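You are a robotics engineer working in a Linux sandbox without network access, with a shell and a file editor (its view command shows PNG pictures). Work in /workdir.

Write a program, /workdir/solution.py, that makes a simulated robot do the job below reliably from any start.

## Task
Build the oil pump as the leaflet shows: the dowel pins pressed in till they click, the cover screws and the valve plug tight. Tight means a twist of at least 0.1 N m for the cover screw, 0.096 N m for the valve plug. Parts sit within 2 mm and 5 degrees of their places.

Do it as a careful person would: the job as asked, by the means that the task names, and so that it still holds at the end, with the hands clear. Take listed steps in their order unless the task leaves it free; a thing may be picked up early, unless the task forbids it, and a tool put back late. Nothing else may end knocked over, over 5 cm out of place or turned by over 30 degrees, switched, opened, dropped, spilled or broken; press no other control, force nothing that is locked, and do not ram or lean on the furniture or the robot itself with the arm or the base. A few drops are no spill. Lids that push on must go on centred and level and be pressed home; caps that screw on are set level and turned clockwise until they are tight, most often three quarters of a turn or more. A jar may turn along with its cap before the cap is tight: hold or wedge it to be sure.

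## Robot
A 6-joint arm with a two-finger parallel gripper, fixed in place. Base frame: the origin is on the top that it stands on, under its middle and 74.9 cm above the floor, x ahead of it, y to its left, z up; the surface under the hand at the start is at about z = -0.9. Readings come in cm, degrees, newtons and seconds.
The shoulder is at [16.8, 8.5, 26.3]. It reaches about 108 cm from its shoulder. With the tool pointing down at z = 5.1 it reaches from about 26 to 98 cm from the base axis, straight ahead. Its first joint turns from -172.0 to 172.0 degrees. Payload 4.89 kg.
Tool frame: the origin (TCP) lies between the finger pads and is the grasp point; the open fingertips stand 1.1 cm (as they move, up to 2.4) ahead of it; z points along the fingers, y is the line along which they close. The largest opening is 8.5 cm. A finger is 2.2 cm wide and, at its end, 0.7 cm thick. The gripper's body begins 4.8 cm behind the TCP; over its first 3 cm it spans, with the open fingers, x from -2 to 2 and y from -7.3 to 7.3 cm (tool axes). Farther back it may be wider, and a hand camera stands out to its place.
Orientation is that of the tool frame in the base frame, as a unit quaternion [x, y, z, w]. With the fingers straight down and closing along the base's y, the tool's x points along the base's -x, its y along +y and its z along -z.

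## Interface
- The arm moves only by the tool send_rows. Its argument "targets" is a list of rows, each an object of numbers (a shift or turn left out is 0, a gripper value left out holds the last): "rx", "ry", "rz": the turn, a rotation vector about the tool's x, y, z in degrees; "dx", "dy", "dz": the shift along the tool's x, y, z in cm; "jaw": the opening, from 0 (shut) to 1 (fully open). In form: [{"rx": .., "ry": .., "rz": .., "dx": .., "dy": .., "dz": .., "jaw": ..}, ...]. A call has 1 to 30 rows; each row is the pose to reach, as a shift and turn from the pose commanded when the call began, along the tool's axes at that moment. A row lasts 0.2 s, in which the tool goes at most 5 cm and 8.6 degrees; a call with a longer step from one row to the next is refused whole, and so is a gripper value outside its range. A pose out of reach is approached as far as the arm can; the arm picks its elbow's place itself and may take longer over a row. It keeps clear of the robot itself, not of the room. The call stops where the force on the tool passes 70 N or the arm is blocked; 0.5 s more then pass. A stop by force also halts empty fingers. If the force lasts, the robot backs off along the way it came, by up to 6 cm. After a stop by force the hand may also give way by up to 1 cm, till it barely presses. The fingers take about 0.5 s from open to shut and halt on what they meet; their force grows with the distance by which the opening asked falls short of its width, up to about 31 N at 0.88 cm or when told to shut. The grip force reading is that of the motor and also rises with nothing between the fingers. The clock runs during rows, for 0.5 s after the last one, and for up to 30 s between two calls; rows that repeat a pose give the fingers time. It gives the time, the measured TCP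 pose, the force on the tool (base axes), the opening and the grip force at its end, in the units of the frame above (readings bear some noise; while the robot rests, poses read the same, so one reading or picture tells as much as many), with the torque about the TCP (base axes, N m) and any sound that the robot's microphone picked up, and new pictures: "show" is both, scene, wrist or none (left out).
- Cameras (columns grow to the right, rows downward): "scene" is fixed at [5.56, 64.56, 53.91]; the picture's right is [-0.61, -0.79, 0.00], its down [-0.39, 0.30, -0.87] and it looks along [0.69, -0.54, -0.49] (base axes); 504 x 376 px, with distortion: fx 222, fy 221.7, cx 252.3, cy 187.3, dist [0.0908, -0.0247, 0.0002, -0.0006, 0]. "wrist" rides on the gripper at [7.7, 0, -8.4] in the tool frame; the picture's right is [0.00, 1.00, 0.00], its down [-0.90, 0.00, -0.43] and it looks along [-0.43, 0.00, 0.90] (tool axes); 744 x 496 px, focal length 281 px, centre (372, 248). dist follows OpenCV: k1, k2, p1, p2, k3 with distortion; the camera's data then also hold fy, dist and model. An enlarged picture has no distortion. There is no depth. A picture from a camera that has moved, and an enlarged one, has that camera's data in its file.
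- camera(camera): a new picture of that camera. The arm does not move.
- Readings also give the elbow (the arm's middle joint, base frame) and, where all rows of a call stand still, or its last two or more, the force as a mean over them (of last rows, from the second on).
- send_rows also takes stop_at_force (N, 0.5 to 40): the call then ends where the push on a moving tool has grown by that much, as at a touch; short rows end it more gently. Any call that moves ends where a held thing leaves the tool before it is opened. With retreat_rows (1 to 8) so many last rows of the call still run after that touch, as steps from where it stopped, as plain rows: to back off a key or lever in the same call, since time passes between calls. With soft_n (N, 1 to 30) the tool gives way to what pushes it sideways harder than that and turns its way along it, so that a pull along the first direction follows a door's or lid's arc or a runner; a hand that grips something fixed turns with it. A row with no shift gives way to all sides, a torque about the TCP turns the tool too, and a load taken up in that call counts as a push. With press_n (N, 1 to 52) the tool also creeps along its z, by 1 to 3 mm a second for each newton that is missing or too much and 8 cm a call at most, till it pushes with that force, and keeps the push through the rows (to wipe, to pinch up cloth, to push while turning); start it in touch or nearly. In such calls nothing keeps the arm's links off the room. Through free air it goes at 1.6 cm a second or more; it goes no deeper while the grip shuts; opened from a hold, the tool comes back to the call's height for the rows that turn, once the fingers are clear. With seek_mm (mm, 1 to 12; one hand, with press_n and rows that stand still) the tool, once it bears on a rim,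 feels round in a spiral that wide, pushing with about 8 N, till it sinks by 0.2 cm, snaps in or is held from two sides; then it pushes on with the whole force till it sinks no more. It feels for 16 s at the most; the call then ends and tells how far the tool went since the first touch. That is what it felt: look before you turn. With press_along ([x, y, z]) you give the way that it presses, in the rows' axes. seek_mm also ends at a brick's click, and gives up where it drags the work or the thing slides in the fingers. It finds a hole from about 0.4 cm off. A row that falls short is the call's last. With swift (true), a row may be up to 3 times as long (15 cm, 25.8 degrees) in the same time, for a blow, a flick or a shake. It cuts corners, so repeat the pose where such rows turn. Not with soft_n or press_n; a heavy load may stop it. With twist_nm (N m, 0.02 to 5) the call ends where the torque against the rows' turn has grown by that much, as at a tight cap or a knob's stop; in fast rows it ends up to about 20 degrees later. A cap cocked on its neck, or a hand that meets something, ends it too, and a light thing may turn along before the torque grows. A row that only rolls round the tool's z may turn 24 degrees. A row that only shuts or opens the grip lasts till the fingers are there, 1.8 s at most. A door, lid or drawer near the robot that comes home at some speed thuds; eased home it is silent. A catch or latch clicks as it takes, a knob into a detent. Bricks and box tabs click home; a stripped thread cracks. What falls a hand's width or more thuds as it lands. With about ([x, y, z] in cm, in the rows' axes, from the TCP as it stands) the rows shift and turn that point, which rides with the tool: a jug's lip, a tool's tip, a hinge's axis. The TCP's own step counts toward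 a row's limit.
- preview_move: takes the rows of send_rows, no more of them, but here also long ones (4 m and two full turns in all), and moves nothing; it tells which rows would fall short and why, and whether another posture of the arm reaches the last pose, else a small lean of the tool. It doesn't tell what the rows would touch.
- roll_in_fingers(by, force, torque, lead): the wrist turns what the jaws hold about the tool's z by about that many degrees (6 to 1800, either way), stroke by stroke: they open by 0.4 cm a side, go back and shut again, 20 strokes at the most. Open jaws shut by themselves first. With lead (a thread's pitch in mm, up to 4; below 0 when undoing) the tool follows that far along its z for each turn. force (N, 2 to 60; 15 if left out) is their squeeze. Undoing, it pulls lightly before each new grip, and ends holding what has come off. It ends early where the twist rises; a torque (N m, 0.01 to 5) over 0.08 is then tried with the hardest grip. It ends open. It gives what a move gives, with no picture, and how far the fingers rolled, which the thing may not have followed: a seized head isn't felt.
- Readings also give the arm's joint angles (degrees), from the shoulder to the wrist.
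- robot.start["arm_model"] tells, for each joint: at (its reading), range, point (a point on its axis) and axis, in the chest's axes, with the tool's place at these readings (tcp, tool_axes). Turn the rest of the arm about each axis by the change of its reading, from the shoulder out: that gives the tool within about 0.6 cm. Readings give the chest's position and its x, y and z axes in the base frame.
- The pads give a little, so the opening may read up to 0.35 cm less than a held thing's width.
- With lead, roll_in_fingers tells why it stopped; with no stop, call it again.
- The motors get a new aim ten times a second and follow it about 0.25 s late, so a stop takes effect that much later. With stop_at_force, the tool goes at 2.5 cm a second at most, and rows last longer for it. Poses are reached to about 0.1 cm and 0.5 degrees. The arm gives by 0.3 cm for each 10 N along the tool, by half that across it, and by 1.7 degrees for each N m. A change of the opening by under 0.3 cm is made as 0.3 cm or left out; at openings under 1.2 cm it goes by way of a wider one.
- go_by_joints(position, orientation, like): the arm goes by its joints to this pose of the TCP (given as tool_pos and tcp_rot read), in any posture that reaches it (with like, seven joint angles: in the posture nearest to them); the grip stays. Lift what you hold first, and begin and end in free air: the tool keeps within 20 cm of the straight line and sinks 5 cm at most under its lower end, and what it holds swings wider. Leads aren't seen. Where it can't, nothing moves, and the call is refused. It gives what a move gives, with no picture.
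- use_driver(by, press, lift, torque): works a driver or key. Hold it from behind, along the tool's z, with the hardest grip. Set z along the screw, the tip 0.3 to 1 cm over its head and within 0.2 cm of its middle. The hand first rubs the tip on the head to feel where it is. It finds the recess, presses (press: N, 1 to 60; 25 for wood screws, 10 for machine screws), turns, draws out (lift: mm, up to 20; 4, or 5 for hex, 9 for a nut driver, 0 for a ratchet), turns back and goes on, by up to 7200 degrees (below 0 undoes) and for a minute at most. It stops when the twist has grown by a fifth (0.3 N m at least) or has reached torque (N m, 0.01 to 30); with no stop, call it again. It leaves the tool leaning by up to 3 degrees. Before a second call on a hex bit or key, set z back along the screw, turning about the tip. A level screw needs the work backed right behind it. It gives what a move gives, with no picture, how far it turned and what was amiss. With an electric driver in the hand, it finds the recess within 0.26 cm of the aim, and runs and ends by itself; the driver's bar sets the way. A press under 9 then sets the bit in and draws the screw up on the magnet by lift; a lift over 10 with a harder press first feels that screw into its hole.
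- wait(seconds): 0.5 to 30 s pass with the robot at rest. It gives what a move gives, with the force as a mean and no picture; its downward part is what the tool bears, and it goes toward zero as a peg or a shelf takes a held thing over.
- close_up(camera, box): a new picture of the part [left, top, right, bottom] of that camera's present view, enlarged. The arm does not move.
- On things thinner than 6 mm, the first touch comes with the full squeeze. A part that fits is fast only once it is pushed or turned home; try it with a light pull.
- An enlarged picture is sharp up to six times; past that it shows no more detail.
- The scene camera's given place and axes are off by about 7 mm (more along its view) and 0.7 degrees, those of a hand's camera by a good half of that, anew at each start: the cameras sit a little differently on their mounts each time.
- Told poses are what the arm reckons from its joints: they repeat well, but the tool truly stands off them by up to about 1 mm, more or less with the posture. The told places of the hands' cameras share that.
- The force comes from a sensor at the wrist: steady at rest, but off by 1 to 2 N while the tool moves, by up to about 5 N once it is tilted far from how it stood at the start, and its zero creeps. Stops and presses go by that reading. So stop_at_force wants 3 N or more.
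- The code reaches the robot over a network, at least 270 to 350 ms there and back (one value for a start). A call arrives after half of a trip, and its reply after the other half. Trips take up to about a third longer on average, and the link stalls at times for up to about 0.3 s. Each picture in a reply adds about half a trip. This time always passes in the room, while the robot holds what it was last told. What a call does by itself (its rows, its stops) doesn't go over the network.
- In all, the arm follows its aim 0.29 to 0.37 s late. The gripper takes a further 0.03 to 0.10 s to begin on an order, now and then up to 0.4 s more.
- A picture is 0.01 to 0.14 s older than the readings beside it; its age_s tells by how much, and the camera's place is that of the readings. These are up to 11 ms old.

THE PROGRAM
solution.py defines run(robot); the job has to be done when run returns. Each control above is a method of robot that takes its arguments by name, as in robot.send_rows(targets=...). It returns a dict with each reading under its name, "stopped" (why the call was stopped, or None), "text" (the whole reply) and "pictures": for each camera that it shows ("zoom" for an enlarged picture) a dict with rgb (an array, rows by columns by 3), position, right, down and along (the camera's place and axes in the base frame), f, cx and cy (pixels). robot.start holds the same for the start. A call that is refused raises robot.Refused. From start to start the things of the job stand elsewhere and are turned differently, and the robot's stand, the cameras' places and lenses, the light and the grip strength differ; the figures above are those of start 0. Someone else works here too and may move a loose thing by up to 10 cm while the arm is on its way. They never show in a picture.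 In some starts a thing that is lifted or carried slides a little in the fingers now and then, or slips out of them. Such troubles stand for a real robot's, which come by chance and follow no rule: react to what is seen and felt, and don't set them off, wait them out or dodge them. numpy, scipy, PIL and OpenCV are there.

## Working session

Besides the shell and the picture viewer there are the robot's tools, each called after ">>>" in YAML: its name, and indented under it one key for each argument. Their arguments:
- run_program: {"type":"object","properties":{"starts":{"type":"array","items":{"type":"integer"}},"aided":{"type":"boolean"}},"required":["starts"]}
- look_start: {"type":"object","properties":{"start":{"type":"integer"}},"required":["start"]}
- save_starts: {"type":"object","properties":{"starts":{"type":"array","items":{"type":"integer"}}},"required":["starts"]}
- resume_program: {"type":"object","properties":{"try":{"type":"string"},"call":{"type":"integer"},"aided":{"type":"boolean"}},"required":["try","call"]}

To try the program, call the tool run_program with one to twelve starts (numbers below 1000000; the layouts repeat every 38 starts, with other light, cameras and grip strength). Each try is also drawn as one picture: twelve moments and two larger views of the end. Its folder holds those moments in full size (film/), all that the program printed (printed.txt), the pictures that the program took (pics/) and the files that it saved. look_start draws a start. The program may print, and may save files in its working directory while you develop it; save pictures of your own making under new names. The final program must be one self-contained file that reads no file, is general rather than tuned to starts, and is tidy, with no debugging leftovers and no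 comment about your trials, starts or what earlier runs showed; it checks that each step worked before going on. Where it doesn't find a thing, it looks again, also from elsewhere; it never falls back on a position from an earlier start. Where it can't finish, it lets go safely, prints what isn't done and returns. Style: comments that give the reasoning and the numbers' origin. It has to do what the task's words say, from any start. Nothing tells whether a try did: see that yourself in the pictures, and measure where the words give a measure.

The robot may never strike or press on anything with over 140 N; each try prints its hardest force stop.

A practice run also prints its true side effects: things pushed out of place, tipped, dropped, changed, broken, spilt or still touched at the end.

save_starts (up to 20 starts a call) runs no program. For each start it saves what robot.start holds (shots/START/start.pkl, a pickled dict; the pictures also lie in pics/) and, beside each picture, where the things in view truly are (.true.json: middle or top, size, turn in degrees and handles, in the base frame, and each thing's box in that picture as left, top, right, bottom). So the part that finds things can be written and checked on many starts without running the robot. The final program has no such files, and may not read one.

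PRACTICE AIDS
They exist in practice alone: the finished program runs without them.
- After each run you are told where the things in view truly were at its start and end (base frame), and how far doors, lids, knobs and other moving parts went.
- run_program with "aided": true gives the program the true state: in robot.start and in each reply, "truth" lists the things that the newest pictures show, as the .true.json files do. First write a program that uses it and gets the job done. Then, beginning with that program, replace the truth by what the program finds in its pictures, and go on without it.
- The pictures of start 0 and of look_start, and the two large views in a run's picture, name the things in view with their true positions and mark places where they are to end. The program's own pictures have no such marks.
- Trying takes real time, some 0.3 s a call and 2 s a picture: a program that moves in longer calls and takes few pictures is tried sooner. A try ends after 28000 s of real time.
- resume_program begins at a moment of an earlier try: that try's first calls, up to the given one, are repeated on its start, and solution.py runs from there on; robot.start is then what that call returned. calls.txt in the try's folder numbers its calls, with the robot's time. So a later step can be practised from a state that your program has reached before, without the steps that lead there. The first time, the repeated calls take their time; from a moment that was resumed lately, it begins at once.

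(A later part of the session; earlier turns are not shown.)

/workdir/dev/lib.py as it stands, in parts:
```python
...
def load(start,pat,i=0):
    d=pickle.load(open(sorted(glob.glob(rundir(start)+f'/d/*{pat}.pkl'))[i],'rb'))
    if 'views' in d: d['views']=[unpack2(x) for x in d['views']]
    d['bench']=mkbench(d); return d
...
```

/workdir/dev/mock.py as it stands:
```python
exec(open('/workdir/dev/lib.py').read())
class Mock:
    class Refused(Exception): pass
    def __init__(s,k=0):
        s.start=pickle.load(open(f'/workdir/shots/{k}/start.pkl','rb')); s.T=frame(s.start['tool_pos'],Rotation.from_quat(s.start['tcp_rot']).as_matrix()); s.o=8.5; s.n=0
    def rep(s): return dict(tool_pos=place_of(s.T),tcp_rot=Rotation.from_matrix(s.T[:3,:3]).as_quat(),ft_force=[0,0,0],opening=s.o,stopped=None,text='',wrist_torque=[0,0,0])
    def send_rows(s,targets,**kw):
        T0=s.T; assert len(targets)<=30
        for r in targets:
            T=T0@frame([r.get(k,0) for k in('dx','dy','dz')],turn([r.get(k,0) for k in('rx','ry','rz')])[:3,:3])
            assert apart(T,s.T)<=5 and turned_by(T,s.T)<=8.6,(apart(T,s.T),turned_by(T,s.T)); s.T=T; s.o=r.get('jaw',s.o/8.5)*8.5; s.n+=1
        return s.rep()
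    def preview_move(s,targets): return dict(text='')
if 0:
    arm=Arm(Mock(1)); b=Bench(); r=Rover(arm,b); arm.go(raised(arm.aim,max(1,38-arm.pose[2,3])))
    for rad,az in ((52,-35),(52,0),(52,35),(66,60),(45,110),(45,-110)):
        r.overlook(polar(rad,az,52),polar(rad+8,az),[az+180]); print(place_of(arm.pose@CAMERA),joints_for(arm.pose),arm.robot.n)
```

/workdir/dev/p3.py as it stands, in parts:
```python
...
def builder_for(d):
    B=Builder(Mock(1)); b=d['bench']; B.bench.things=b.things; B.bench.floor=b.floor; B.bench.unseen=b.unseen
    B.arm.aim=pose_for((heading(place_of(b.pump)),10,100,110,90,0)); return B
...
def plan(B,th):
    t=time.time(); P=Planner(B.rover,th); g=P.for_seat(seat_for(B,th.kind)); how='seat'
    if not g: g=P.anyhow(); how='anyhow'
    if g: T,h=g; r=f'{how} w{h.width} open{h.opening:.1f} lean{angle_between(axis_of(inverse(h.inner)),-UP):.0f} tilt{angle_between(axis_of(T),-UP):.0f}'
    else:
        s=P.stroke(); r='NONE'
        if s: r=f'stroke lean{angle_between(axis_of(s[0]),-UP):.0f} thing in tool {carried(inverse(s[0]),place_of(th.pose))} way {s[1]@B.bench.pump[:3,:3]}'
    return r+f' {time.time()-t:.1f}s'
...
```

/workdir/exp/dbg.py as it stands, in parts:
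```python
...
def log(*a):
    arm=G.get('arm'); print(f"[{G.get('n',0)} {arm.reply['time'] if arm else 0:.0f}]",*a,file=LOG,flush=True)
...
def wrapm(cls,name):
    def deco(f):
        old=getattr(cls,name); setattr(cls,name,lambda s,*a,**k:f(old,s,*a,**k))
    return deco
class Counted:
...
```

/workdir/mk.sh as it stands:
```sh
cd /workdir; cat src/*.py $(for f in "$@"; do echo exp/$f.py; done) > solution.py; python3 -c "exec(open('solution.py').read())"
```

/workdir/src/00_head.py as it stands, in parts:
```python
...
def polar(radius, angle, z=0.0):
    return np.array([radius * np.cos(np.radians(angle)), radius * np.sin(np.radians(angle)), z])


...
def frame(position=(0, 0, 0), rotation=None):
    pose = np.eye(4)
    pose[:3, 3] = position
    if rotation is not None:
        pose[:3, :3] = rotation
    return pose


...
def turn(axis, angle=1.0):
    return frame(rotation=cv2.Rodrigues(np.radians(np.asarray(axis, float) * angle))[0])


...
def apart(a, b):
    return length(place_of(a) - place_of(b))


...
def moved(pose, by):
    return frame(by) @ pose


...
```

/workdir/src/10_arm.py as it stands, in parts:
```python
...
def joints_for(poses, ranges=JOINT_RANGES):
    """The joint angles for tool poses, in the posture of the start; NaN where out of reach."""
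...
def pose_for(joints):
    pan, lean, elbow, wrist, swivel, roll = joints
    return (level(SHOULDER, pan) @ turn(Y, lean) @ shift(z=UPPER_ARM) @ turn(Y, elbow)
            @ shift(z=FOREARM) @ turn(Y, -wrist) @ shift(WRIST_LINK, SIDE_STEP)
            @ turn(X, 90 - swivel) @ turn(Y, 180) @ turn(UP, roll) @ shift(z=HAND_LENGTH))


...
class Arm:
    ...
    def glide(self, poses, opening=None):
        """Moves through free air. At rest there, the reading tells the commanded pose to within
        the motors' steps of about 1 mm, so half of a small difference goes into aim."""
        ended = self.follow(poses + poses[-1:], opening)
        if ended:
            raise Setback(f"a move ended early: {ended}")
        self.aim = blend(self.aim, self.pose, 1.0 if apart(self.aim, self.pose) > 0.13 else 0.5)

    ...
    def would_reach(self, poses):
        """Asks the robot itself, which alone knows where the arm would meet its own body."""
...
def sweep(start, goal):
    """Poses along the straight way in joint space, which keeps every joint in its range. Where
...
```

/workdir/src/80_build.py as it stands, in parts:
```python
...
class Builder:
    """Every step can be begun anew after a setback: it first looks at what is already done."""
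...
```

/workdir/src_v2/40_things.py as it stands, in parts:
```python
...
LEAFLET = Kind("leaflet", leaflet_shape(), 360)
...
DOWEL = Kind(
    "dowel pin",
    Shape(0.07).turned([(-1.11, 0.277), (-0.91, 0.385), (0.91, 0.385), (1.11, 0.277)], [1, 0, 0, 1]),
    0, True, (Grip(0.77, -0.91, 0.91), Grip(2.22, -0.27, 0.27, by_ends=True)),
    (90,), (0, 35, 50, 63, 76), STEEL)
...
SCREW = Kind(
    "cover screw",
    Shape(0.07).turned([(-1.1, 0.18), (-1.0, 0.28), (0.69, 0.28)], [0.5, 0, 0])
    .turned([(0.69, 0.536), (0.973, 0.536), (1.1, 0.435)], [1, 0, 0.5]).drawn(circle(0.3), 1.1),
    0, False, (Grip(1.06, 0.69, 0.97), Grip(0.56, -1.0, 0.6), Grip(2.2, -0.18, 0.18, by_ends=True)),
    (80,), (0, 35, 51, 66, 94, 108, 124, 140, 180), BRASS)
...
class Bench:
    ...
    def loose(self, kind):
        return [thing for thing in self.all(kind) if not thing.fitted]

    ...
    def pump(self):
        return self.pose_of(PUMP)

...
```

>>> run_program:
  starts: [393,400,417,380,384,394,406,382]

```text
start 393: the program ran to its end; ended at 2141 s after 1026 calls; force stops 0; side effects: none; picture: runs/039_start393/film.png
truly, at the start (base frame, cm): outer rotor middle [72.9, -20.6, 3.4], turned -157.0 degrees; inner rotor middle [59.7, -32.7, 2.2], turned -87.0 degrees; pump cover middle [74.6, -37.9, 0.8], turned 156.0 degrees; relief plunger middle [43.6, -23.7, 1.1], turned -16.0 degrees; relief spring middle [35.3, -20.2, -0.1], turned -94.0 degrees; dowel pin middle [55.5, -20.4, 0.5], turned -171.0 degrees; cover screw middle [39.6, -3.3, -0.3], turned -103.0 degrees; cover screw middle [46.1, -33.3, -0.3], turned -35.0 degrees; cover screw middle [36.0, -24.6, 0.2], turned 169.0 degrees; valve plug middle [21.6, -33.3, 0.4], turned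 -42.0 degrees; stubby screwdriver middle [34.4, -40.2, 5.0], turned -92.0 degrees; screwdriver stand middle [34.4, -39.8, 1.4], turned 173.0 degrees; leaflet middle [37.3, -58.2, 12.6], turned 174.0 degrees; screw block middle [23.4, -19.2, 0.2], turned 176.0 degrees
truly, at the end (base frame, cm): pump cover middle [48.5, -22.5, 6.8], turned 176.0 degrees; relief plunger middle [43.6, -23.3, 1.1], turned -13.0 degrees; relief spring middle [35.3, -20.2, -0.1], turned -94.0 degrees; dowel pin middle [45.2, -23.1, 5.5], turned -136.0 degrees; dowel pin middle [51.7, -23.5, 5.5], turned 90.0 degrees; cover screw middle [51.8, -19.8, 5.3], turned -115.0 degrees; cover screw middle [45.6, -19.4, 5.3], turned 68.0 degrees; cover screw middle [48.3, -25.6, 5.3], turned -118.0 degrees; valve plug middle [21.6, -33.3, 0.4], turned -42.0 degrees; stubby screwdriver middle [34.4, -39.5, 5.0], turned 87.0 degrees; screwdriver stand middle [34.4, -39.9, 1.4], turned 173.0 degrees; screw block middle [23.4, -19.2, 0.2], turned 176.0 degrees; leaflet middle [37.3, -58.2, 12.6], turned 174.0 degrees; rotor block middle [69.1, -20.9, 0.8], turned -177.0 degrees
setting cover screw 3: a move ended early: out of reach
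Stopped, as the relief plunger cannot be taken the right way round. Not done: the relief plunger, the relief spring, the valve plug.

start 400: the program ran to its end; ended at 1794 s after 880 calls; force stops 0; side effects: none; picture: runs/039_start400/film.png
truly, at the start (base frame, cm): outer rotor middle [83.9, -23.8, 3.8], turned 148.0 degrees; inner rotor middle [67.3, -37.8, 2.6], turned 104.0 degrees; pump cover middle [63.5, -26.1, 1.2], turned -127.0 degrees; relief spring middle [59.5, 5.8, 0.8], turned 10.0 degrees; dowel pin middle [57.7, 13.1, 0.2], turned 151.0 degrees; cover screw middle [62.7, 16.4, 0.2], turned 105.0 degrees; cover screw middle [33.8, 17.3, 0.2], turned -27.0 degrees; cover screw middle [51.5, -30.6, 0.2], turned 152.0 degrees; valve plug middle [60.2, -0.4, 0.9], turned 128.0 degrees; screw block middle [43.0, 5.7, 0.6], turned 138.0 degrees
truly, at the end (base frame, cm): pump cover middle [60.9, -12.4, 7.2], turned 138.0 degrees; dowel pin middle [57.8, -10.9, 5.9], turned 139.0 degrees; dowel pin middle [62.7, -15.2, 5.9], turned -115.0 degrees; cover screw middle [58.7, -14.7, 5.8], turned -172.0 degrees; cover screw middle [60.4, -8.2, 5.8], turned -21.0 degrees; cover screw middle [65.0, -12.3, 5.8], turned 17.0 degrees; valve plug middle [55.2, -6.5, 6.8], turned 78.0 degrees; stubby screwdriver middle [42.1, -14.5, 5.4], turned -122.0 degrees; screwdriver stand middle [42.3, -14.2, 1.9], turned 143.0 degrees; screw block middle [43.0, 5.7, 0.6], turned 138.0 degrees; rotor block middle [81.6, -20.8, 1.2], turned 128.0 degrees
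The pump is built.

start 417: the program ran to its end; ended at 569 s after 440 calls; force stops 0; side effects: none; picture: runs/039_start417/film.png
truly, at the start (base frame, cm): outer rotor middle [44.7, -77.7, 3.5], turned 106.0 degrees; inner rotor middle [55.0, -54.9, 0.6], turned -52.0 degrees; pump cover middle [26.8, -60.6, 0.9], turned 100.0 degrees; relief plunger middle [49.6, -54.5, 1.2], turned -22.0 degrees; relief spring middle [31.0, -26.4, 0.5], turned 176.0 degrees; dowel pin middle [43.6, -46.4, 0.6], turned 26.0 degrees; dowel pin middle [49.2, -14.2, -0.2], turned 46.0 degrees; cover screw middle [55.7, -22.8, -0.2], turned 12.0 degrees; cover screw middle [38.6, -48.6, 0.2], turned 130.0 degrees; cover screw middle [67.1, -25.5, -0.2], turned 103.0 degrees; valve plug middle [36.5, -24.3, 0.5], turned -44.0 degrees; screw block middle [46.2, -28.0, 0.3], turned 91.0 degrees; stubby screwdriver middle [30.4, -35.5, 5.1], turned -175.0 degrees; screwdriver stand middle [30.7, -35.5, 1.5], turned 90.0 degrees
truly, at the end (base frame, cm): outer rotor middle [45.6, -53.3, 4.2], turned -152.0 degrees; inner rotor middle [45.6, -53.0, 4.1], turned -122.0 degrees; pump cover middle [26.8, -60.6, 0.9], turned 100.0 degrees; dowel pin middle [42.0, -47.2, 0.6], turned 26.0 degrees; dowel pin middle [49.2, -14.2, -0.2], turned 46.0 degrees; cover screw middle [55.7, -22.8, -0.2], turned 12.0 degrees; cover screw middle [38.6, -48.6, 0.2], turned 130.0 degrees; valve plug middle [36.5, -24.3, 0.5], turned -44.0 degrees; stubby screwdriver middle [30.4, -35.5, 5.1], turned -175.0 degrees; screwdriver stand middle [30.7, -35.5, 1.5], turned 90.0 degrees; rotor block middle [44.9, -73.9, 0.9], turned 86.0 degrees; screw block middle [46.2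, -28.0, 0.3], turned 91.0 degrees; leaflet middle [7.4, -63.4, 12.7], turned 80.0 degrees
dowel pin 1: the fingers find no room at the dowel pin
dowel pin 1: the fingers find no room at the dowel pin
dowel pin 1: the fingers find no room at the dowel pin
dowel pin 1: the fingers find no room at the dowel pin
dowel pin 1: the fingers find no room at the dowel pin
dowel pin 1: the fingers find no room at the dowel pin
dowel pin 1: the fingers find no room at the dowel pin
dowel pin 1: the fingers find no room at the dowel pin
dowel pin 1: the fingers find no room at the dowel pin
dowel pin 1: the fingers find no room at the dowel pin
Stopped, as dowel pin 1 did not work out. Not done: dowel pin 1, dowel pin 2, the cover, setting cover screw 1, setting cover screw 2, setting cover screw 3, tightening the cover screws, the relief plunger, the relief spring, the valve plug.

start 380: the program ran to its end; ended at 2268 s after 1277 calls; force stops 0; side effects: none; picture: runs/039_start380/film.png
truly, at the start (base frame, cm): outer rotor middle [73.5, -28.9, 3.7], turned 143.0 degrees; inner rotor middle [46.1, -8.0, 2.5], turned -86.0 degrees; pump cover middle [58.0, -32.4, 1.1], turned 138.0 degrees; relief spring middle [40.3, 1.8, 0.7], turned 131.0 degrees; dowel pin middle [60.7, 2.5, 0.0], turned -45.0 degrees; valve plug middle [53.3, 16.6, 0.7], turned -84.0 degrees; leaflet middle [32.8, -36.0, 12.9], turned 143.0 degrees
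truly, at the end (base frame, cm): pump cover middle [57.4, -11.1, 7.1], turned 130.0 degrees; dowel pin middle [58.8, -14.2, 5.8], turned -114.0 degrees; dowel pin middle [54.6, -9.3, 5.8], turned -43.0 degrees; cover screw middle [57.5, -7.0, 5.6], turned 114.0 degrees; cover screw middle [54.9, -13.2, 5.6], turned -66.0 degrees; cover screw middle [61.5, -11.7, 5.6], turned -54.0 degrees; valve plug middle [52.6, -4.6, 6.7], turned -51.0 degrees; stubby screwdriver middle [33.8, -3.2, 5.3], turned -25.0 degrees; screw block middle [42.2, 9.2, 0.5], turned 130.0 degrees; rotor block middle [71.4, -25.8, 1.1], turned 123.0 degrees; screwdriver stand middle [33.5, -3.1, 1.7], turned 142.0 degrees; leaflet middle [32.8, -36.0, 12.9], turned 143.0 degrees
tightening the cover screws: the screwdriver cannot be seated as it is held
tightening the cover screws: the screwdriver cannot be seated as it is held
the valve plug: a move ended early: stopped in row 13: the held thing left the tool; the commanded pose is now the measured one
the valve plug: a move ended early: stopped in row 8: the held thing left the tool; the commanded pose is now the measured one
The pump is built.

start 384: the program ran to its end; ended at 2557 s after 1332 calls; force stops 0; side effects: none; picture: runs/039_start384/film.png
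truly, at the start (base frame, cm): outer rotor middle [75.2, -23.2, 3.7], turned 165.0 degrees; inner rotor middle [74.7, -6.4, 2.5], turned -28.0 degrees; pump cover middle [65.6, -41.8, 1.0], turned 166.0 degrees; relief spring middle [35.1, 6.3, 0.6], turned 114.0 degrees; dowel pin middle [79.4, -10.7, 0.0], turned 14.0 degrees; dowel pin middle [66.6, 10.7, 0.0], turned 175.0 degrees; cover screw middle [51.6, -13.9, 0.0], turned 175.0 degrees; cover screw middle [48.6, -15.7, 0.0], turned 153.0 degrees; cover screw middle [62.3, 2.5, 0.4], turned -62.0 degrees; leaflet middle [33.7, -28.7, 12.8], turned 134.0 degrees; stubby screwdriver middle [42.2, -8.2, 5.2], turned -151.0 degrees; screwdriver stand middle [42.5, -8.0, 1.7], turned 114.0 degrees; rotor block middle [72.1, -21.0, 1.0], turned 145.0 degrees
truly, at the end (base frame, cm): pump cover middle [61.0, -7.2, 7.0], turned 131.0 degrees; dowel pin middle [62.4, -10.2, 5.8], turned -72.0 degrees; dowel pin middle [58.1, -5.3, 5.7], turned 131.0 degrees; cover screw middle [61.0, -2.9, 5.6], turned 3.0 degrees; cover screw middle [65.1, -7.6, 5.6], turned 6.0 degrees; cover screw middle [58.5, -9.2, 5.6], turned -28.0 degrees; valve plug middle [56.0, -0.6, 6.7], turned -49.0 degrees; stubby screwdriver middle [42.4, -7.5, 5.2], turned 78.0 degrees; screwdriver stand middle [42.4, -7.7, 1.7], turned 115.0 degrees; rotor block middle [72.1, -21.0, 1.0], turned 145.0 degrees; screw block middle [45.5, 13.0, 0.4], turned 131.0 degrees; leaflet middle [33.7, -28.7, 12.8], turned 134.0 degrees
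the outer rotor: a move ended early: stopped in row 4: the held thing left the tool; the commanded pose is now the measured one
tightening the cover screws: a move ended early: stopped in row 4: the held thing left the tool; the commanded pose is now the measured one
the relief plunger: the relief plunger does not go in
The pump is built.

start 394: the program ran to its end; ended at 1790 s after 984 calls; force stops 0; side effects: none; picture: runs/039_start394/film.png
truly, at the start (base frame, cm): outer rotor middle [45.8, -76.3, 3.9], turned 140.0 degrees; inner rotor middle [57.6, -62.3, 1.1], turned -80.0 degrees; pump cover middle [26.8, -69.0, 1.3], turned 12.0 degrees; relief plunger middle [43.5, -12.7, 0.9], turned -45.0 degrees; relief spring middle [65.4, -25.6, 0.9], turned -29.0 degrees; dowel pin middle [59.7, -50.7, 0.3], turned -40.0 degrees; dowel pin middle [55.3, -52.4, 0.3], turned 147.0 degrees; cover screw middle [58.6, -38.4, 0.3], turned -90.0 degrees; valve plug middle [35.9, -15.1, 0.9], turned -2.0 degrees; screw block middle [46.0, -29.7, 0.7], turned 90.0 degrees
truly, at the end (base frame, cm): pump cover middle [44.2, -54.9, 7.3], turned 90.0 degrees; dowel pin middle [43.3, -58.2, 6.0], turned -116.0 degrees; dowel pin middle [43.3, -51.7, 6.0], turned 72.0 degrees; cover screw middle [47.0, -51.9, 5.9], turned 38.0 degrees; cover screw middle [41.0, -54.9, 5.9], turned 148.0 degrees; cover screw middle [47.0, -58.1, 5.9], turned -39.0 degrees; valve plug middle [44.9, -46.9, 7.4], turned 90.0 degrees; stubby screwdriver middle [27.1, -45.2, 5.5], turned 171.0 degrees; screw block middle [46.0, -29.7, 0.7], turned 90.0 degrees; screwdriver stand middle [27.4, -45.3, 2.0], turned 80.0 degrees; rotor block middle [43.9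, -73.0, 1.3], turned 120.0 degrees; leaflet middle [9.0, -60.6, 13.1], turned 85.0 degrees
tightening the cover screws: a move ended early: stopped in row 4: the held thing left the tool; the commanded pose is now the measured one
the valve plug: there is no free way to a pose
the valve plug: there is no free way to a pose
the valve plug: there is no free way to a pose
the valve plug: there is no free way to a pose
the valve plug: there is no free way to a pose
the valve plug: there is no free way to a pose
the valve plug: there is no free way to a pose
the valve plug: there is no free way to a pose
the valve plug: there is no free way to a pose
the valve plug: there is no free way to a pose
Stopped, as the valve plug did not work out. Not done: the valve plug.

start 406: the program ran to its end; ended at 2535 s after 1449 calls; force stops 0; side effects: none; picture: runs/039_start406/film.png
truly, at the start (base frame, cm): outer rotor middle [33.2, -82.3, 3.5], turned 95.0 degrees; inner rotor middle [36.9, -44.8, 2.0], turned -45.0 degrees; pump cover middle [19.6, -68.9, 0.9], turned -75.0 degrees; relief plunger middle [54.3, -51.1, 0.4], turned -177.0 degrees; relief spring middle [53.4, -58.8, 0.5], turned 113.0 degrees; dowel pin middle [29.3, -55.6, -0.2], turned 104.0 degrees; dowel pin middle [49.3, -55.5, -0.2], turned -124.0 degrees; cover screw middle [25.0, -31.4, -0.2], turned -178.0 degrees; cover screw middle [20.3, -58.9, -0.2], turned 75.0 degrees; valve plug middle [56.8, -36.9, 0.5], turned 97.0 degrees; leaflet middle [0.0, -54.4, 12.7], turned 87.0 degrees; stubby screwdriver middle [23.6, -39.8, 5.1], turned -141.0 degrees; screwdriver stand middle [23.9, -39.6, 1.5], turned 124.0 degrees
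truly, at the end (base frame, cm): pump cover middle [37.9, -59.1, 6.9], turned 85.0 degrees; dowel pin middle [37.3, -55.7, 5.6], turned 120.0 degrees; dowel pin middle [36.7, -62.2, 5.5], turned -132.0 degrees; cover screw middle [40.4, -62.4, 5.4], turned 167.0 degrees; cover screw middle [34.8, -58.7, 5.4], turned 144.0 degrees; cover screw middle [41.0, -56.2, 5.4], turned 10.0 degrees; valve plug middle [39.3, -51.0, 6.5], turned 84.0 degrees; stubby screwdriver middle [24.1, -39.4, 5.1], turned 53.0 degrees; rotor block middle [34.1, -78.6, 0.9], turned 75.0 degrees; screw block middle [42.0, -34.0, 0.3], turned 84.0 degrees; screwdriver stand middle [23.9, -39.6, 1.5], turned 124.0 degrees
tightening the cover screws: the screwdriver is not back in its stand
The pump is built.

start 382: the program ran to its end; ended at 2095 s after 1042 calls; force stops 0; side effects: none; picture: runs/039_start382/film.png
truly, at the start (base frame, cm): outer rotor middle [32.3, -25.1, 3.6], turned 33.0 degrees; inner rotor middle [58.5, 3.5, 2.4], turned 35.0 degrees; pump cover middle [39.8, -7.7, 1.0], turned -112.0 degrees; relief plunger middle [62.8, -28.0, 0.6], turned -37.0 degrees; relief spring middle [62.9, -23.3, 0.6], turned -93.0 degrees; dowel pin middle [90.2, -22.2, 0.0], turned -133.0 degrees; cover screw middle [78.3, -0.8, 0.0], turned -36.0 degrees; cover screw middle [57.0, -23.2, 0.0], turned 138.0 degrees; rotor block middle [36.1, -24.2, 1.0], turned 13.0 degrees
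truly, at the end (base frame, cm): pump cover middle [55.8, -13.7, 7.0], turned 3.0 degrees; dowel pin middle [59.0, -12.6, 5.7], turned 57.0 degrees; dowel pin middle [52.5, -13.0, 5.7], turned 76.0 degrees; cover screw middle [52.8, -16.7, 5.6], turned -132.0 degrees; cover screw middle [59.1, -16.3, 5.6], turned -12.0 degrees; cover screw middle [55.6, -10.5, 5.6], turned -34.0 degrees; valve plug middle [63.9, -13.8, 7.1], turned -117.0 degrees; stubby screwdriver middle [69.8, 3.4, 5.2], turned -82.0 degrees; screwdriver stand middle [69.7, 3.7, 1.7], turned 4.0 degrees; screw block middle [81.1, -13.8, 0.4], turned 3.0 degrees; rotor block middle [36.1, -24.2, 1.0], turned 13.0 degrees; leaflet middle [62.9, 24.8, 12.8], turned 16.0 degrees
the cover: a move ended early: stopped in row 4: the held thing left the tool; the commanded pose is now the measured one
the cover: a move ended early: stopped in row 4: the held thing left the tool; the commanded pose is now the measured one
the valve plug: there is no free way to a pose
the valve plug: there is no free way to a pose
the valve plug: there is no free way to a pose
the valve plug: there is no free way to a pose
the valve plug: there is no free way to a pose
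the valve plug: there is no free way to a pose
the valve plug: there is no free way to a pose
the valve plug: there is no free way to a pose
the valve plug: there is no free way to a pose
the valve plug: there is no free way to a pose
Stopped, as the valve plug did not work out. Not done: the valve plug.
```

```bash
cd /workdir; rm -rf runs/03[0-5]_*/pics runs/0[0-2]*/pics; for s in 393 417; do grep -E "stroke|locate (relief pl|dowel)" runs/039_start$s/log.txt | cut -c1-120 | head -16; done; grep -B6 -A3 "out of reach" runs/039_start393/log.txt | cut -c1-150
```

```text
[283 398]  locate dowel pin True 0.87 [ -1.38 -10.87  -5.61] t90.3 h-178 y3.4 moved 0.04
[341 481]  locate dowel pin True 0.83 [-6.82 -1.8  -4.84] t89.9 h-167 y-88.1 moved 0.04
[746 1730]  locate relief plunger True 0.89 [ 4.87  2.26 -4.22] t0.2 h-170 y-176.4 moved 0.01
[747 1730]  stroke [ 5.94  3.47 -0.89] t173.0 h-131 y48.6 [1.65 1.87 0.  ]
[764 1757]  locate relief plunger True 0.77 [ 4.8   2.27 -4.25] t0.4 h-160 y-176.4 moved 0.87
[765 1757]  stroke [ 5.87  3.48 -0.89] t173.0 h-131 y48.6 [1.65 1.87 0.  ]
[782 1783]  locate relief plunger True 0.83 [ 4.78  2.41 -4.22] t0.4 h-25 y-176.4 moved 0.75
[783 1783]  stroke [ 5.85  3.62 -0.89] t173.0 h-131 y48.6 [1.65 1.87 0.  ]
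[800 1809]  locate relief plunger True 0.84 [ 4.7   2.37 -4.22] t0.2 h-154 y-176.4 moved 0.91
[801 1809]  stroke [ 5.77  3.58 -0.89] t173.0 h-131 y48.6 [1.65 1.87 0.  ]
[818 1835]  locate relief plunger True 0.81 [ 4.69  2.38 -4.2 ] t0.3 h-156 y-176.4 moved 0.83
[819 1835]  stroke [ 5.76  3.59 -0.89] t173.0 h-131 y48.6 [1.65 1.87 0.  ]
[836 1862]  locate relief plunger True 0.80 [ 4.71  2.39 -4.22] t0.2 h1 y-176.4 moved 0.81
[837 1862]  stroke [ 5.78  3.6  -0.9 ] t173.0 h-131 y48.6 [1.65 1.87 0.  ]
[854 1888]  locate relief plunger True 0.83 [ 4.73  2.31 -4.26] t0.4 h-76 y-176.4 moved 0.88
[855 1888]  stroke [ 5.8   3.53 -0.89] t173.0 h-131 y48.6 [1.65 1.87 0.  ]
[330 428]  locate dowel pin True 0.75 [ 6.92  1.88 -4.84] t87.2 h25 y24.7 moved 0.05
[331 428]  stroke [ 7.28  2.99 -1.93] t180.0 h25 y115.4 [-1.07  2.26  0.  ]
[348 454]  locate dowel pin True 0.83 [ 6.18  3.51 -4.83] t90.2 h25 y-138.4 moved 0.96
[358 465]  locate dowel pin True 0.81 [ 6.18  3.51 -4.8 ] t90.1 h25 y134.3 moved 0.03
[368 478]  locate dowel pin True 0.80 [ 6.18  3.5  -4.81] t90.7 h25 y-150.0 moved 0.01
[378 490]  locate dowel pin True 0.84 [ 6.17  3.49 -4.83] t90.5 h25 y-148.2 moved 0.02
[388 502]  locate dowel pin True 0.76 [ 6.17  3.5  -4.81] t90.7 h25 y-149.8 moved 0.02
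[398 514]  locate dowel pin True 0.76 [ 6.16  3.5  -4.84] t89.9 h25 y-21.9 moved 0.03
[408 527]  locate dowel pin True 0.70 [ 6.15  3.5  -4.85] t90.2 h24 y-134.7 moved 0.01
[418 539]  locate dowel pin True 0.74 [ 6.15  3.5  -4.79] t90.3 h25 y-146.7 moved 0.06
[428 551]  locate dowel pin True 0.81 [ 6.17  3.5  -4.82] t90.0 h-155 y115.1 moved 0.03
[438 564]  locate dowel pin True 0.75 [ 6.16  3.5  -4.83] t90.0 h-155 y112.6 moved 0.01
[522 764] STEP setting cover screw 3
[531 775]  locate cover screw True 0.63 [ 1.76 11.67 -5.65] t79.7 h27 y23.7 moved 0.02
[533 775]  grasp w1.06 open2.6 lean75 tilt5 cam0.1 tipmid [ 0.42 -0.    1.25]
[537 784]    hover [ 0.01 -0.    0.04] 0.63
[544 800]    in hand [ 0.01  0.01 -0.04] [ 0.  0. -1.] 0.68 1.03
[544 800]    mark [ 0.03 -0.05  0.04] 0.65
[545 802] SETBACK a move ended early: out of reach
[547 804]    in hand [ 0.04 -0.01  0.  ] [ 0.  0. -0.] 0.68 1.03
[551 819]    feel True [ 0.05 -0.01  0.47] F[0.2, -1.0, 0.7] Tz-0.03 o1.03 
[553 822]  laid [-13.09 -22.16  -5.59] t80.2 h50 y49.4
```

```bash
cd /workdir; cat > dev/p4.py <<'E'
__name__='x'; exec(open('/workdir/dev/p3.py').read())
d=load('039_start417','0348_locate'); B=builder_for(d); th=min(B.bench.loose(DOWEL),key=lambda t:apart(t.pose,d['pose'])); p0=d['pose']; all_=list(B.bench.things)
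for wo in None,SCREW,LEAFLET:
  B.bench.things=[t for t in all_ if t.kind is not wo]
  for s in 0,.6,1.2,1.8,2.4:
    th.pose=moved(p0,B.bench.pump[:3,:3]@polar(s,115)); print(wo and wo.name,s,plan(B,th))
E
python3 dev/p4.py; sed -i '/hand2/d; /^test(/d' dev/g1.py; echo "test(*sys.argv[1:3])" >> dev/g1.py; python3 dev/g1.py 039_start417 0348_locate
```

```text
None 0 NONE 1.2s
None 0.6 NONE 0.5s
None 1.2 NONE 0.6s
None 1.8 anyhow w0.77 open1.3 lean115 tilt25 0.6s
None 2.4 stroke lean4 thing in tool [-0.4   0.8   2.81] way [ 1.04 -2.27  0.  ] 0.9s
cover screw 0 stroke lean0 thing in tool [ 0.   -0.8   2.81] way [-1.04  2.27  0.  ] 0.9s
cover screw 0.6 stroke lean0 thing in tool [-0.   -0.8   2.81] way [-1.04  2.27  0.  ] 0.9s
cover screw 1.2 stroke lean0 thing in tool [-0.   -0.8   2.81] way [-1.04  2.27  0.  ] 0.9s
cover screw 1.8 anyhow w0.77 open1.3 lean75 tilt15 0.6s
cover screw 2.4 anyhow w0.77 open1.7 lean75 tilt15 0.6s
leaflet 0 NONE 0.9s
leaflet 0.6 anyhow w2.22 open2.8 lean90 tilt62 0.5s
leaflet 1.2 anyhow w2.22 open3.1 lean90 tilt62 0.5s
leaflet 1.8 anyhow w2.22 open3.1 lean90 tilt60 0.5s
leaflet 2.4 anyhow w2.22 open3.1 lean90 tilt60 0.5s
039_start417 0348_locate dowel pin [ 6.18  3.51 -4.83]
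91956 [0.2  0.21 0.23 0.24 0.3 ]
  w 0.77 room 0 1 inside 0.01 skew [-0.  0.  0.] tilt 25 toward 176 y [-0.41  0.89 -0.22] minskew 0.0
160839 [0.26 0.28 0.3  0.31 0.31]
```

```bash
cd /workdir; for s in 394 382; do grep -m1 -B8 -A4 "no free way" runs/039_start$s/log.txt | cut -c1-140; done; grep -B12 -A3 "cannot be seated" runs/039_start380/log.txt | cut -c1-150 | sed 's/  */ /g'
```

```text
[837 1635] STEP the valve plug
[846 1645]  locate valve plug True 0.77 [39.79  9.41 -4.95] t0.0 h-19 y-90.8 moved 0.03
[848 1645]  grasp w1.9 open3.4 lean0 tilt0 cam-0.0 tipmid [0.   0.   0.25]
[852 1655]    hover [0.01 0.   0.01] 0.85
[859 1667]    in hand [ 0.02 -0.03 -0.01] [-0.  0.  0.] 0.84 1.88
[859 1667]    mark [-0.05  0.   -0.01] 0.74
[861 1671]    feel True [-0.01  0.    0.02] F[0.8, -0.8, -0.8] Tz0.02 o1.88 
[872 1684]  seated valve plug 0.68 [8.1  0.05 1.52] t0.7 h161 y1.1
[874 1684] SETBACK there is no free way to a pose
[875 1686] STEP the valve plug
[884 1695]  seated valve plug 0.74 [8.09 0.03 1.53] t0.1 h-57 y0.3
[886 1695] SETBACK there is no free way to a pose
[887 1698] STEP the valve plug
[893 1916] STEP the valve plug
[902 1928]  locate valve plug True 0.84 [39.84  3.07 -4.98] t0.2 h70 y35.0 moved 0.03
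[906 1928]  grasp w1.9 open3.4 lean0 tilt0 cam-0.0 tipmid [0.   0.   0.25]
[910 1938]    hover [ 0.02 -0.01  0.02] 0.90
[917 1951]    in hand [-0.01  0.03  0.02] [-0.  0. -0.] 0.85 1.89
[917 1951]    mark [-0.01  0.    0.  ] 0.80
[919 1956]    feel True [-0.01 -0.01  0.04] F[0.1, -0.3, -0.3] Tz-0.02 o1.89 
[930 1970]  seated valve plug 0.87 [8.05 0.02 1.47] t0.3 h-57 y-0.5
[932 1970] SETBACK there is no free way to a pose
[933 1974] STEP the valve plug
[942 1983]  seated valve plug 0.87 [8.07 0.   1.53] t0.1 h-132 y59.9
[944 1983] SETBACK there is no free way to a pose
[945 1987] STEP the valve plug
[640 1056] ! 686.0 the twist has grown [-0.1 3.75 10.17] t178.4 h131 y-17.9 F[0.3, -0.2, 1.1] Tz-0.18 o3.16 
[645 1063] in hand [-0.03 -0.02 -0.08] [-0. -1. -2.] 0.71 3.16
[645 1063] mark [-0.04 0.02 0.1 ] 0.62
[647 1125] ! 867.0 None [-2.87 -2.01 11.03] t178.6 h105 y-103.9 F[-0.1, 0.6, -0.2] Tz0.02 o3.12 
[652 1134] in hand [ 0.05 0.01 -0.05] [-0. 1. -3.] 0.74 3.12
[652 1134] mark [-0.04 0. 0.1 ] 0.62
[654 1186] ! 727.0 None [-2.78 -2. 10.87] t178.5 h105 y-97.7 F[0.2, 0.5, -0.3] Tz0.02 o3.12 
[659 1194] in hand [ 0.04 0.01 -0.04] [-0. 1. -1.] 0.74 3.12
[659 1194] mark [-0.05 0.02 0.09] 0.63
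[661 1247] ! 588.0 the twist has grown [-2.97 -2.11 10.13] t176.6 h170 y-9.9 F[0.0, 1.2, 1.3] Tz-0.25 o3.12 
[666 1254] in hand [ 0.04 -0.02 0. ] [-0. 0. -1.] 0.80 3.12
[666 1254] mark [-0.06 0. 0.02] 0.58
[675 1264] SETBACK the screwdriver cannot be seated as it is held
[697 1291] in hand [-0.03 0.02 0.03] [0. 0. 1.] 0.68 3.12
[701 1306] feel True [0.01 0.05 0.35] F[-0.7, 0.8, 0.7] Tz0.14 o3.12 
[703 1309] laid [ 11.75 -13.9 -4.06] t65.2 h-100 y100.6
[704 1311] STEP tightening the cover screws
[713 1320] locate screwdriver True 0.66 [ 12.17 -14.35 -4.68] t82.2 h-107 y-119.0 moved 0.87
[715 1320] grasp w3.2 open4.7 lean30 tilt52 cam0.8 tipmid [ 0.15 -0. 1.4 ]
[719 1330] hover [ 0.01 -0.01 0.02] 0.63
[733 1347] SETBACK the screwdriver cannot be seated as it is held
[759 1375] in hand [0.02 0. 0.08] [-3. -0. -3.] 0.65 3.16
[763 1387] feel True [-0.06 -0.03 0.52] F[-0.8, 1.8, 1.7] Tz0.11 o3.16 
[765 1390] laid [ 9.05 -15.08 -4.41] t87.8 h-56 y3.7
```

```bash
cd /workdir; cat >> exp/dbg.py <<'E'
def _pm(s,**k):
    G['n']=G.get('n',0)+1
    try: r=s.r.preview_move(**k)
    except s.Refused as e: log('   preview refused',str(e)[:150]); raise
    if 'would fall short' in r['text']:
        t=k['targets'][-1]; T=G['arm'].aim@frame([t[c] for c in('dx','dy','dz')],turn([t[c] for c in('rx','ry','rz')])[:3,:3])
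        log('   preview',len(k['targets']),joints_for(G['arm'].aim).round(0),joints_for(T).round(0),r['text'][:230].replace('\n',' '))
    return r
Counted.preview_move=_pm
@wrapm(Arm,'follow')
def _(old,s,poses,*a,**k):
    r=old(s,poses,*a,**k)
    if r=='out of reach': log('   SHORT',joints_for(poses[-1]).round(0),apart(s.pose,poses[-1]),s.reply['text'][:250].replace('\n',' '))
    return r
E
cat > exp/x2.py <<'E'
def run(robot):
    B=Builder(robot); arm=B.arm
    arm.glide(sweep(arm.aim,pose_for((-30,10,95,105,90,130))))
    for r in -40,-60,-100:
        way=sweep(arm.aim,pose_for((-25,10,95,105,90,r))); log(r,arm.would_reach(way))
    try: arm.glide(way); log(joints_for(arm.pose),arm.reply['text'][:200])
    except Exception as e: log(repr(e))
E
bash mk.sh dbg x2
```

```text
(no output)
```

>>> resume_program:
  try: "039_start394"
  call: 4

```text
start 394: the program ran to its end; ended at 18 s after 6 calls; force stops 0; side effects: none; picture: runs/040_start394/film.png
truly, at the start (base frame, cm): outer rotor middle [45.8, -76.3, 3.9], turned 140.0 degrees; inner rotor middle [57.6, -62.3, 1.1], turned -80.0 degrees; pump cover middle [26.8, -69.0, 1.3], turned 12.0 degrees; relief plunger middle [43.5, -12.7, 0.9], turned -45.0 degrees; relief spring middle [65.4, -25.6, 0.9], turned -29.0 degrees; dowel pin middle [59.7, -50.7, 0.3], turned -40.0 degrees; dowel pin middle [55.3, -52.4, 0.3], turned 147.0 degrees; cover screw middle [58.6, -38.4, 0.3], turned -90.0 degrees; valve plug middle [35.9, -15.1, 0.9], turned -2.0 degrees; screw block middle [46.0, -29.7, 0.7], turned 90.0 degrees
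truly, at the end (base frame, cm): outer rotor middle [45.8, -76.3, 3.9], turned 140.0 degrees; inner rotor middle [57.6, -62.3, 1.1], turned -80.0 degrees; pump cover middle [26.8, -69.0, 1.3], turned 12.0 degrees; relief plunger middle [43.5, -12.7, 0.9], turned -45.0 degrees; relief spring middle [65.4, -25.6, 0.9], turned -29.0 degrees; cover screw middle [37.5, -20.9, 0.3], turned 103.0 degrees; valve plug middle [35.9, -15.1, 0.9], turned -2.0 degrees; screw block middle [46.0, -29.7, 0.7], turned 90.0 degrees
```

```bash
cd /workdir; cat runs/040*/log.txt | cut -c1-400
```

```text
[2 8] -40 True
[3 8]    preview 26 [-30.  10.  95. 105.  90. 130.] [-25.  10.  95. 105.  90. -60.] would fall short: row 24, 25, 26 (row 24: joint 6 at its end (1 is at the shoulder); short by 0.3 cm and 139.0 degrees; another posture of the arm reaches the last pose)
[3 8] -60 False
[4 8]    preview 30 [-30.  10.  95. 105.  90. 130.] [ -25.   10.   95.  105.   90. -100.] would fall short: row 24, 25, 26, 27, 28, 29, 30 (row 24: joint 6 at its end (1 is at the shoulder); short by 0.2 cm and 136.0 degrees; another posture of the arm reaches the last pose)
[4 8] -100 False
[6 18] [ -24.98    9.83   95.16  105.14   89.95 -100.03] time: 17.6
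tool_pos: [61.71, -11.15, 33.85]
tcp_rot: [-0.609, 0.793, -0.001, 0.001]
ft_force: [0.4, 0.0, -0.2]
wrist_torque: [0.0, 0.04, 0.0]
opening: 0.0
finger_force: 17.1
joint angles: [-25.0, 9.9,
```

```bash
cd /workdir; grep -B34 -A8 "not back in" runs/039_start406/log.txt | grep -v hover | cut -c1-130 | sed 's/  */ /g'; grep -B28 -A3 "does not go in" runs/039_start384/log.txt | cut -c1-110 | sed 's/  */ /g'
```

```text
[794 1546] in hand [-0.08 -0.01 -0.22] [-0. -0. 1.] 0.77 3.12
[794 1546] mark [-0.03 -0.01 0.01] 0.70
[796 1604] ! 872.0 the twist has grown [ 3.05 -2.31 8.77] t177.7 h82 y-81.0 F[1.2, 2.8, 2.6] Tz-0.29 o3.08 
[812 1627] in hand [ 0.07 -0.04 -1.18] [-0. -1. -1.] 0.86 3.08
[812 1627] mark [0.02 0.08 0.04] 0.67
[814 1630] in hand [0. 0. 0.02] [ 0. -0. -0.] 0.84 3.08
[814 1630] mark [0.02 0.09 0.03] 0.65
[816 1639] feel False [-0. -0. -0.04] F[0.3, 1.2, 3.5] Tz0.03 o3.08 
[827 1653] locate screwdriver False 0.05 [18.08 16.42 -0.43] t0.2 h-50 y50.9 moved 0.00
[851 1686] sort_out (16, 16) ['screwdriver']
[860 1699] examine [ 6.6 -3.6 -4.6] [(0.0, 'screwdriver'), (0.0, 'screwdriver')] NOTHING
[869 1711] examine [ 6. -0.2 -1.6] [(0.0, 'screwdriver'), (0.0, 'screwdriver')] NOTHING
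[878 1724] examine [ 2.3 -13.6 -5.4] [(0.0, 'screwdriver'), (0.0, 'screwdriver')] NOTHING
[887 1735] examine [ 9.8 -13.6 -5.4] [(0.0, 'screwdriver'), (0.18, 'screwdriver')] NOTHING
[887 1735] still missing ['screwdriver']
[949 1775] sort_out (55, 36) ['screwdriver']
[958 1796] examine [ 6.5 -3.7 -4.6] [(0.0, 'screwdriver'), (0.0, 'screwdriver')] NOTHING
[967 1808] examine [-15.8 1.8 -2.6] [(0.0, 'screwdriver'), (0.0, 'screwdriver')] NOTHING
[978 1822] examine [27.5 1.3 -3.8] [(0.0, 'screwdriver'), (0.0, 'screwdriver')] NOTHING
[987 1833] examine [32.2 -3.5 -3.8] [(0.0, 'screwdriver'), (0.0, 'screwdriver')] NOTHING
[996 1847] examine [ 6.2 0.3 -1.6] [(0.0, 'screwdriver'), (0.18, 'screwdriver')] NOTHING
[1005 1861] examine [-17.8 -29. -5.4] [(0.0, 'screwdriver'), (0.0, 'screwdriver')] NOTHING
[1005 1861] still missing ['screwdriver']
[1020 1881] sort_out (16, 16) ['screwdriver']
[1029 1893] examine [-11.8 -13.7 -4.7] [(0.56, 'screwdriver')] [-11.77 -13.93 -4.75] t83.8 h-44 y45.2
[1029 1893] still missing []
[1038 1903] locate screwdriver True 0.58 [-11.77 -13.91 -4.73] t83.9 h-44 y45.4 moved 0.02
[1047 1914] locate screwdriver True 0.59 [-11.77 -13.9 -4.71] t83.5 h-44 y45.0 moved 0.03
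[1050 1914] grasp w3.4 open4.9 lean30 tilt54 cam0.8 tipmid [ 0.02 -0.15 1. ]
[1070 1956] in hand [-0.11 -0. 0.07] [-2. -1. -3.] 0.73 3.35
[1070 1956] mark [-0.02 0.13 -0.07] 0.71
[1072 1965] feel False [ 0.01 -0.02 -0. ] F[0.3, 2.3, 4.4] Tz-0.05 o3.35 
[1083 1980] locate screwdriver False 0.08 [18.06 16.39 -0.46] t0.1 h-87 y45.0 moved 0.00
[1083 1980] SETBACK the screwdriver is not back in its stand
[1085 1985] STEP tightening the cover screws
[1109 2013] sort_out (16, 16) ['screwdriver']
[1118 2025] examine [ 6.9 -3.6 -4.6] [(0.0, 'screwdriver'), (0.0, 'screwdriver')] NOTHING
[1127 2036] examine [ 9.5 -13.7 -5.4] [(0.0, 'screwdriver'), (0.0, 'screwdriver')] NOTHING
[1136 2047] examine [ 2. -13.6 -5.4] [(0.0, 'screwdriver'), (0.0, 'screwdriver')] NOTHING
[1145 2059] examine [-11.2 6.5 -5.4] [(0.0, 'screwdriver'), (0.0, 'screwdriver')] NOTHING
[1145 2059] still missing ['screwdriver']
[1193 2096] sort_out (55, 36) ['screwdriver']
[1083 2125] stroke [ 7.58 -3.86 -0.94] t173.0 h94 y93.7 [ 0.16 -2.49 0. ]
[1087 2134] hover [0. 0. 0.] 0.26
[1100 2153] locate relief plunger True 0.78 [ 7.31 -3.93 -4.55] t90.4 h-93 y86.5 moved 0.93
[1102 2153] grasp w1.4 open2.9 lean30 tilt60 cam0.9 tipmid [-0.51 0. 0.07]
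[1106 2163] hover [0.03 0.08 0.12] 0.89
[1115 2178] in hand [-0.33 0.08 0.41] [-0. -1. 0.] 0.75 1.36
[1115 2178] mark [ 0.08 -0. -0.02] 0.84
[1119 2183] in hand [ 0.02 -0. -0.04] [-0. -0. 0.] 0.77 1.36
[1119 2183] mark [ 0.1 -0.01 -0.01] 0.87
[1121 2188] feel True [0.03 0.01 1.08] F[1.4, 0.0, 1.2] Tz-0.15 o1.36 
[1124 2191] in hand [ 0.03 -0. 0.01] [ 0. 0. -0.] 0.77 1.36
[1124 2191] mark [ 0.1 -0.01 -0.01] 0.86
[1126 2196] feel True [-0.13 -0.15 0.9 ] F[1.7, -2.1, 1.2] Tz-0.19 o1.36 
[1131 2202] in hand [-0.01 -0. -0.01] [ 0. -0. -0.] 0.77 1.36
[1131 2202] mark [ 0.08 -0.02 -0.02] 0.89
[1133 2206] feel True [0.14 0.1 1.08] F[1.3, -0.6, 1.6] Tz-0.13 o1.36 
[1138 2212] in hand [0.02 0.01 0.01] [-0. 0. 0.] 0.77 1.36
[1138 2212] mark [ 0.09 -0.01 -0.04] 0.86
[1140 2217] feel True [ 0.23 -0.07 1.08] F[1.6, -0.5, 1.6] Tz-0.14 o1.36 
[1143 2220] in hand [-0.02 -0.03 -0.01] [ 0. 0. -0.] 0.77 1.36
[1143 2220] mark [ 0.08 -0.01 -0.01] 0.88
[1145 2225] feel True [-0.26 0.06 1.07] F[1.2, -0.1, 1.3] Tz-0.13 o1.36 
[1148 2228] in hand [-0. 0.05 -0.02] [ 0. -0. -0.] 0.77 1.36
[1148 2228] mark [ 0.09 -0.02 -0.01] 0.87
[1150 2233] feel True [-0.1 -0.25 0.8 ] F[1.9, 0.1, 0.7] Tz-0.19 o1.36 
[1155 2239] in hand [ 0. -0. 0.01] [-0. 0. 0.] 0.76 1.36
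[1155 2239] mark [ 0.08 -0.02 -0.02] 0.90
[1157 2244] feel True [0.15 0.27 1.09] F[1.2, 0.2, 1.0] Tz-0.1 o1.36 
[1158 2245] SETBACK the relief plunger does not go in
[1160 2247] in hand [ 0.02 -0.02 -0.01] [ 0. -0. -0.] 0.77 1.36
[1164 2260] feel True [0.07 0. 0.38] F[1.3, -0.4, 1.6] Tz-0.15 o1.36 
[1166 2263] laid [ 31.18 -16.05 -5.14] t0.6 h24 y109.0
```

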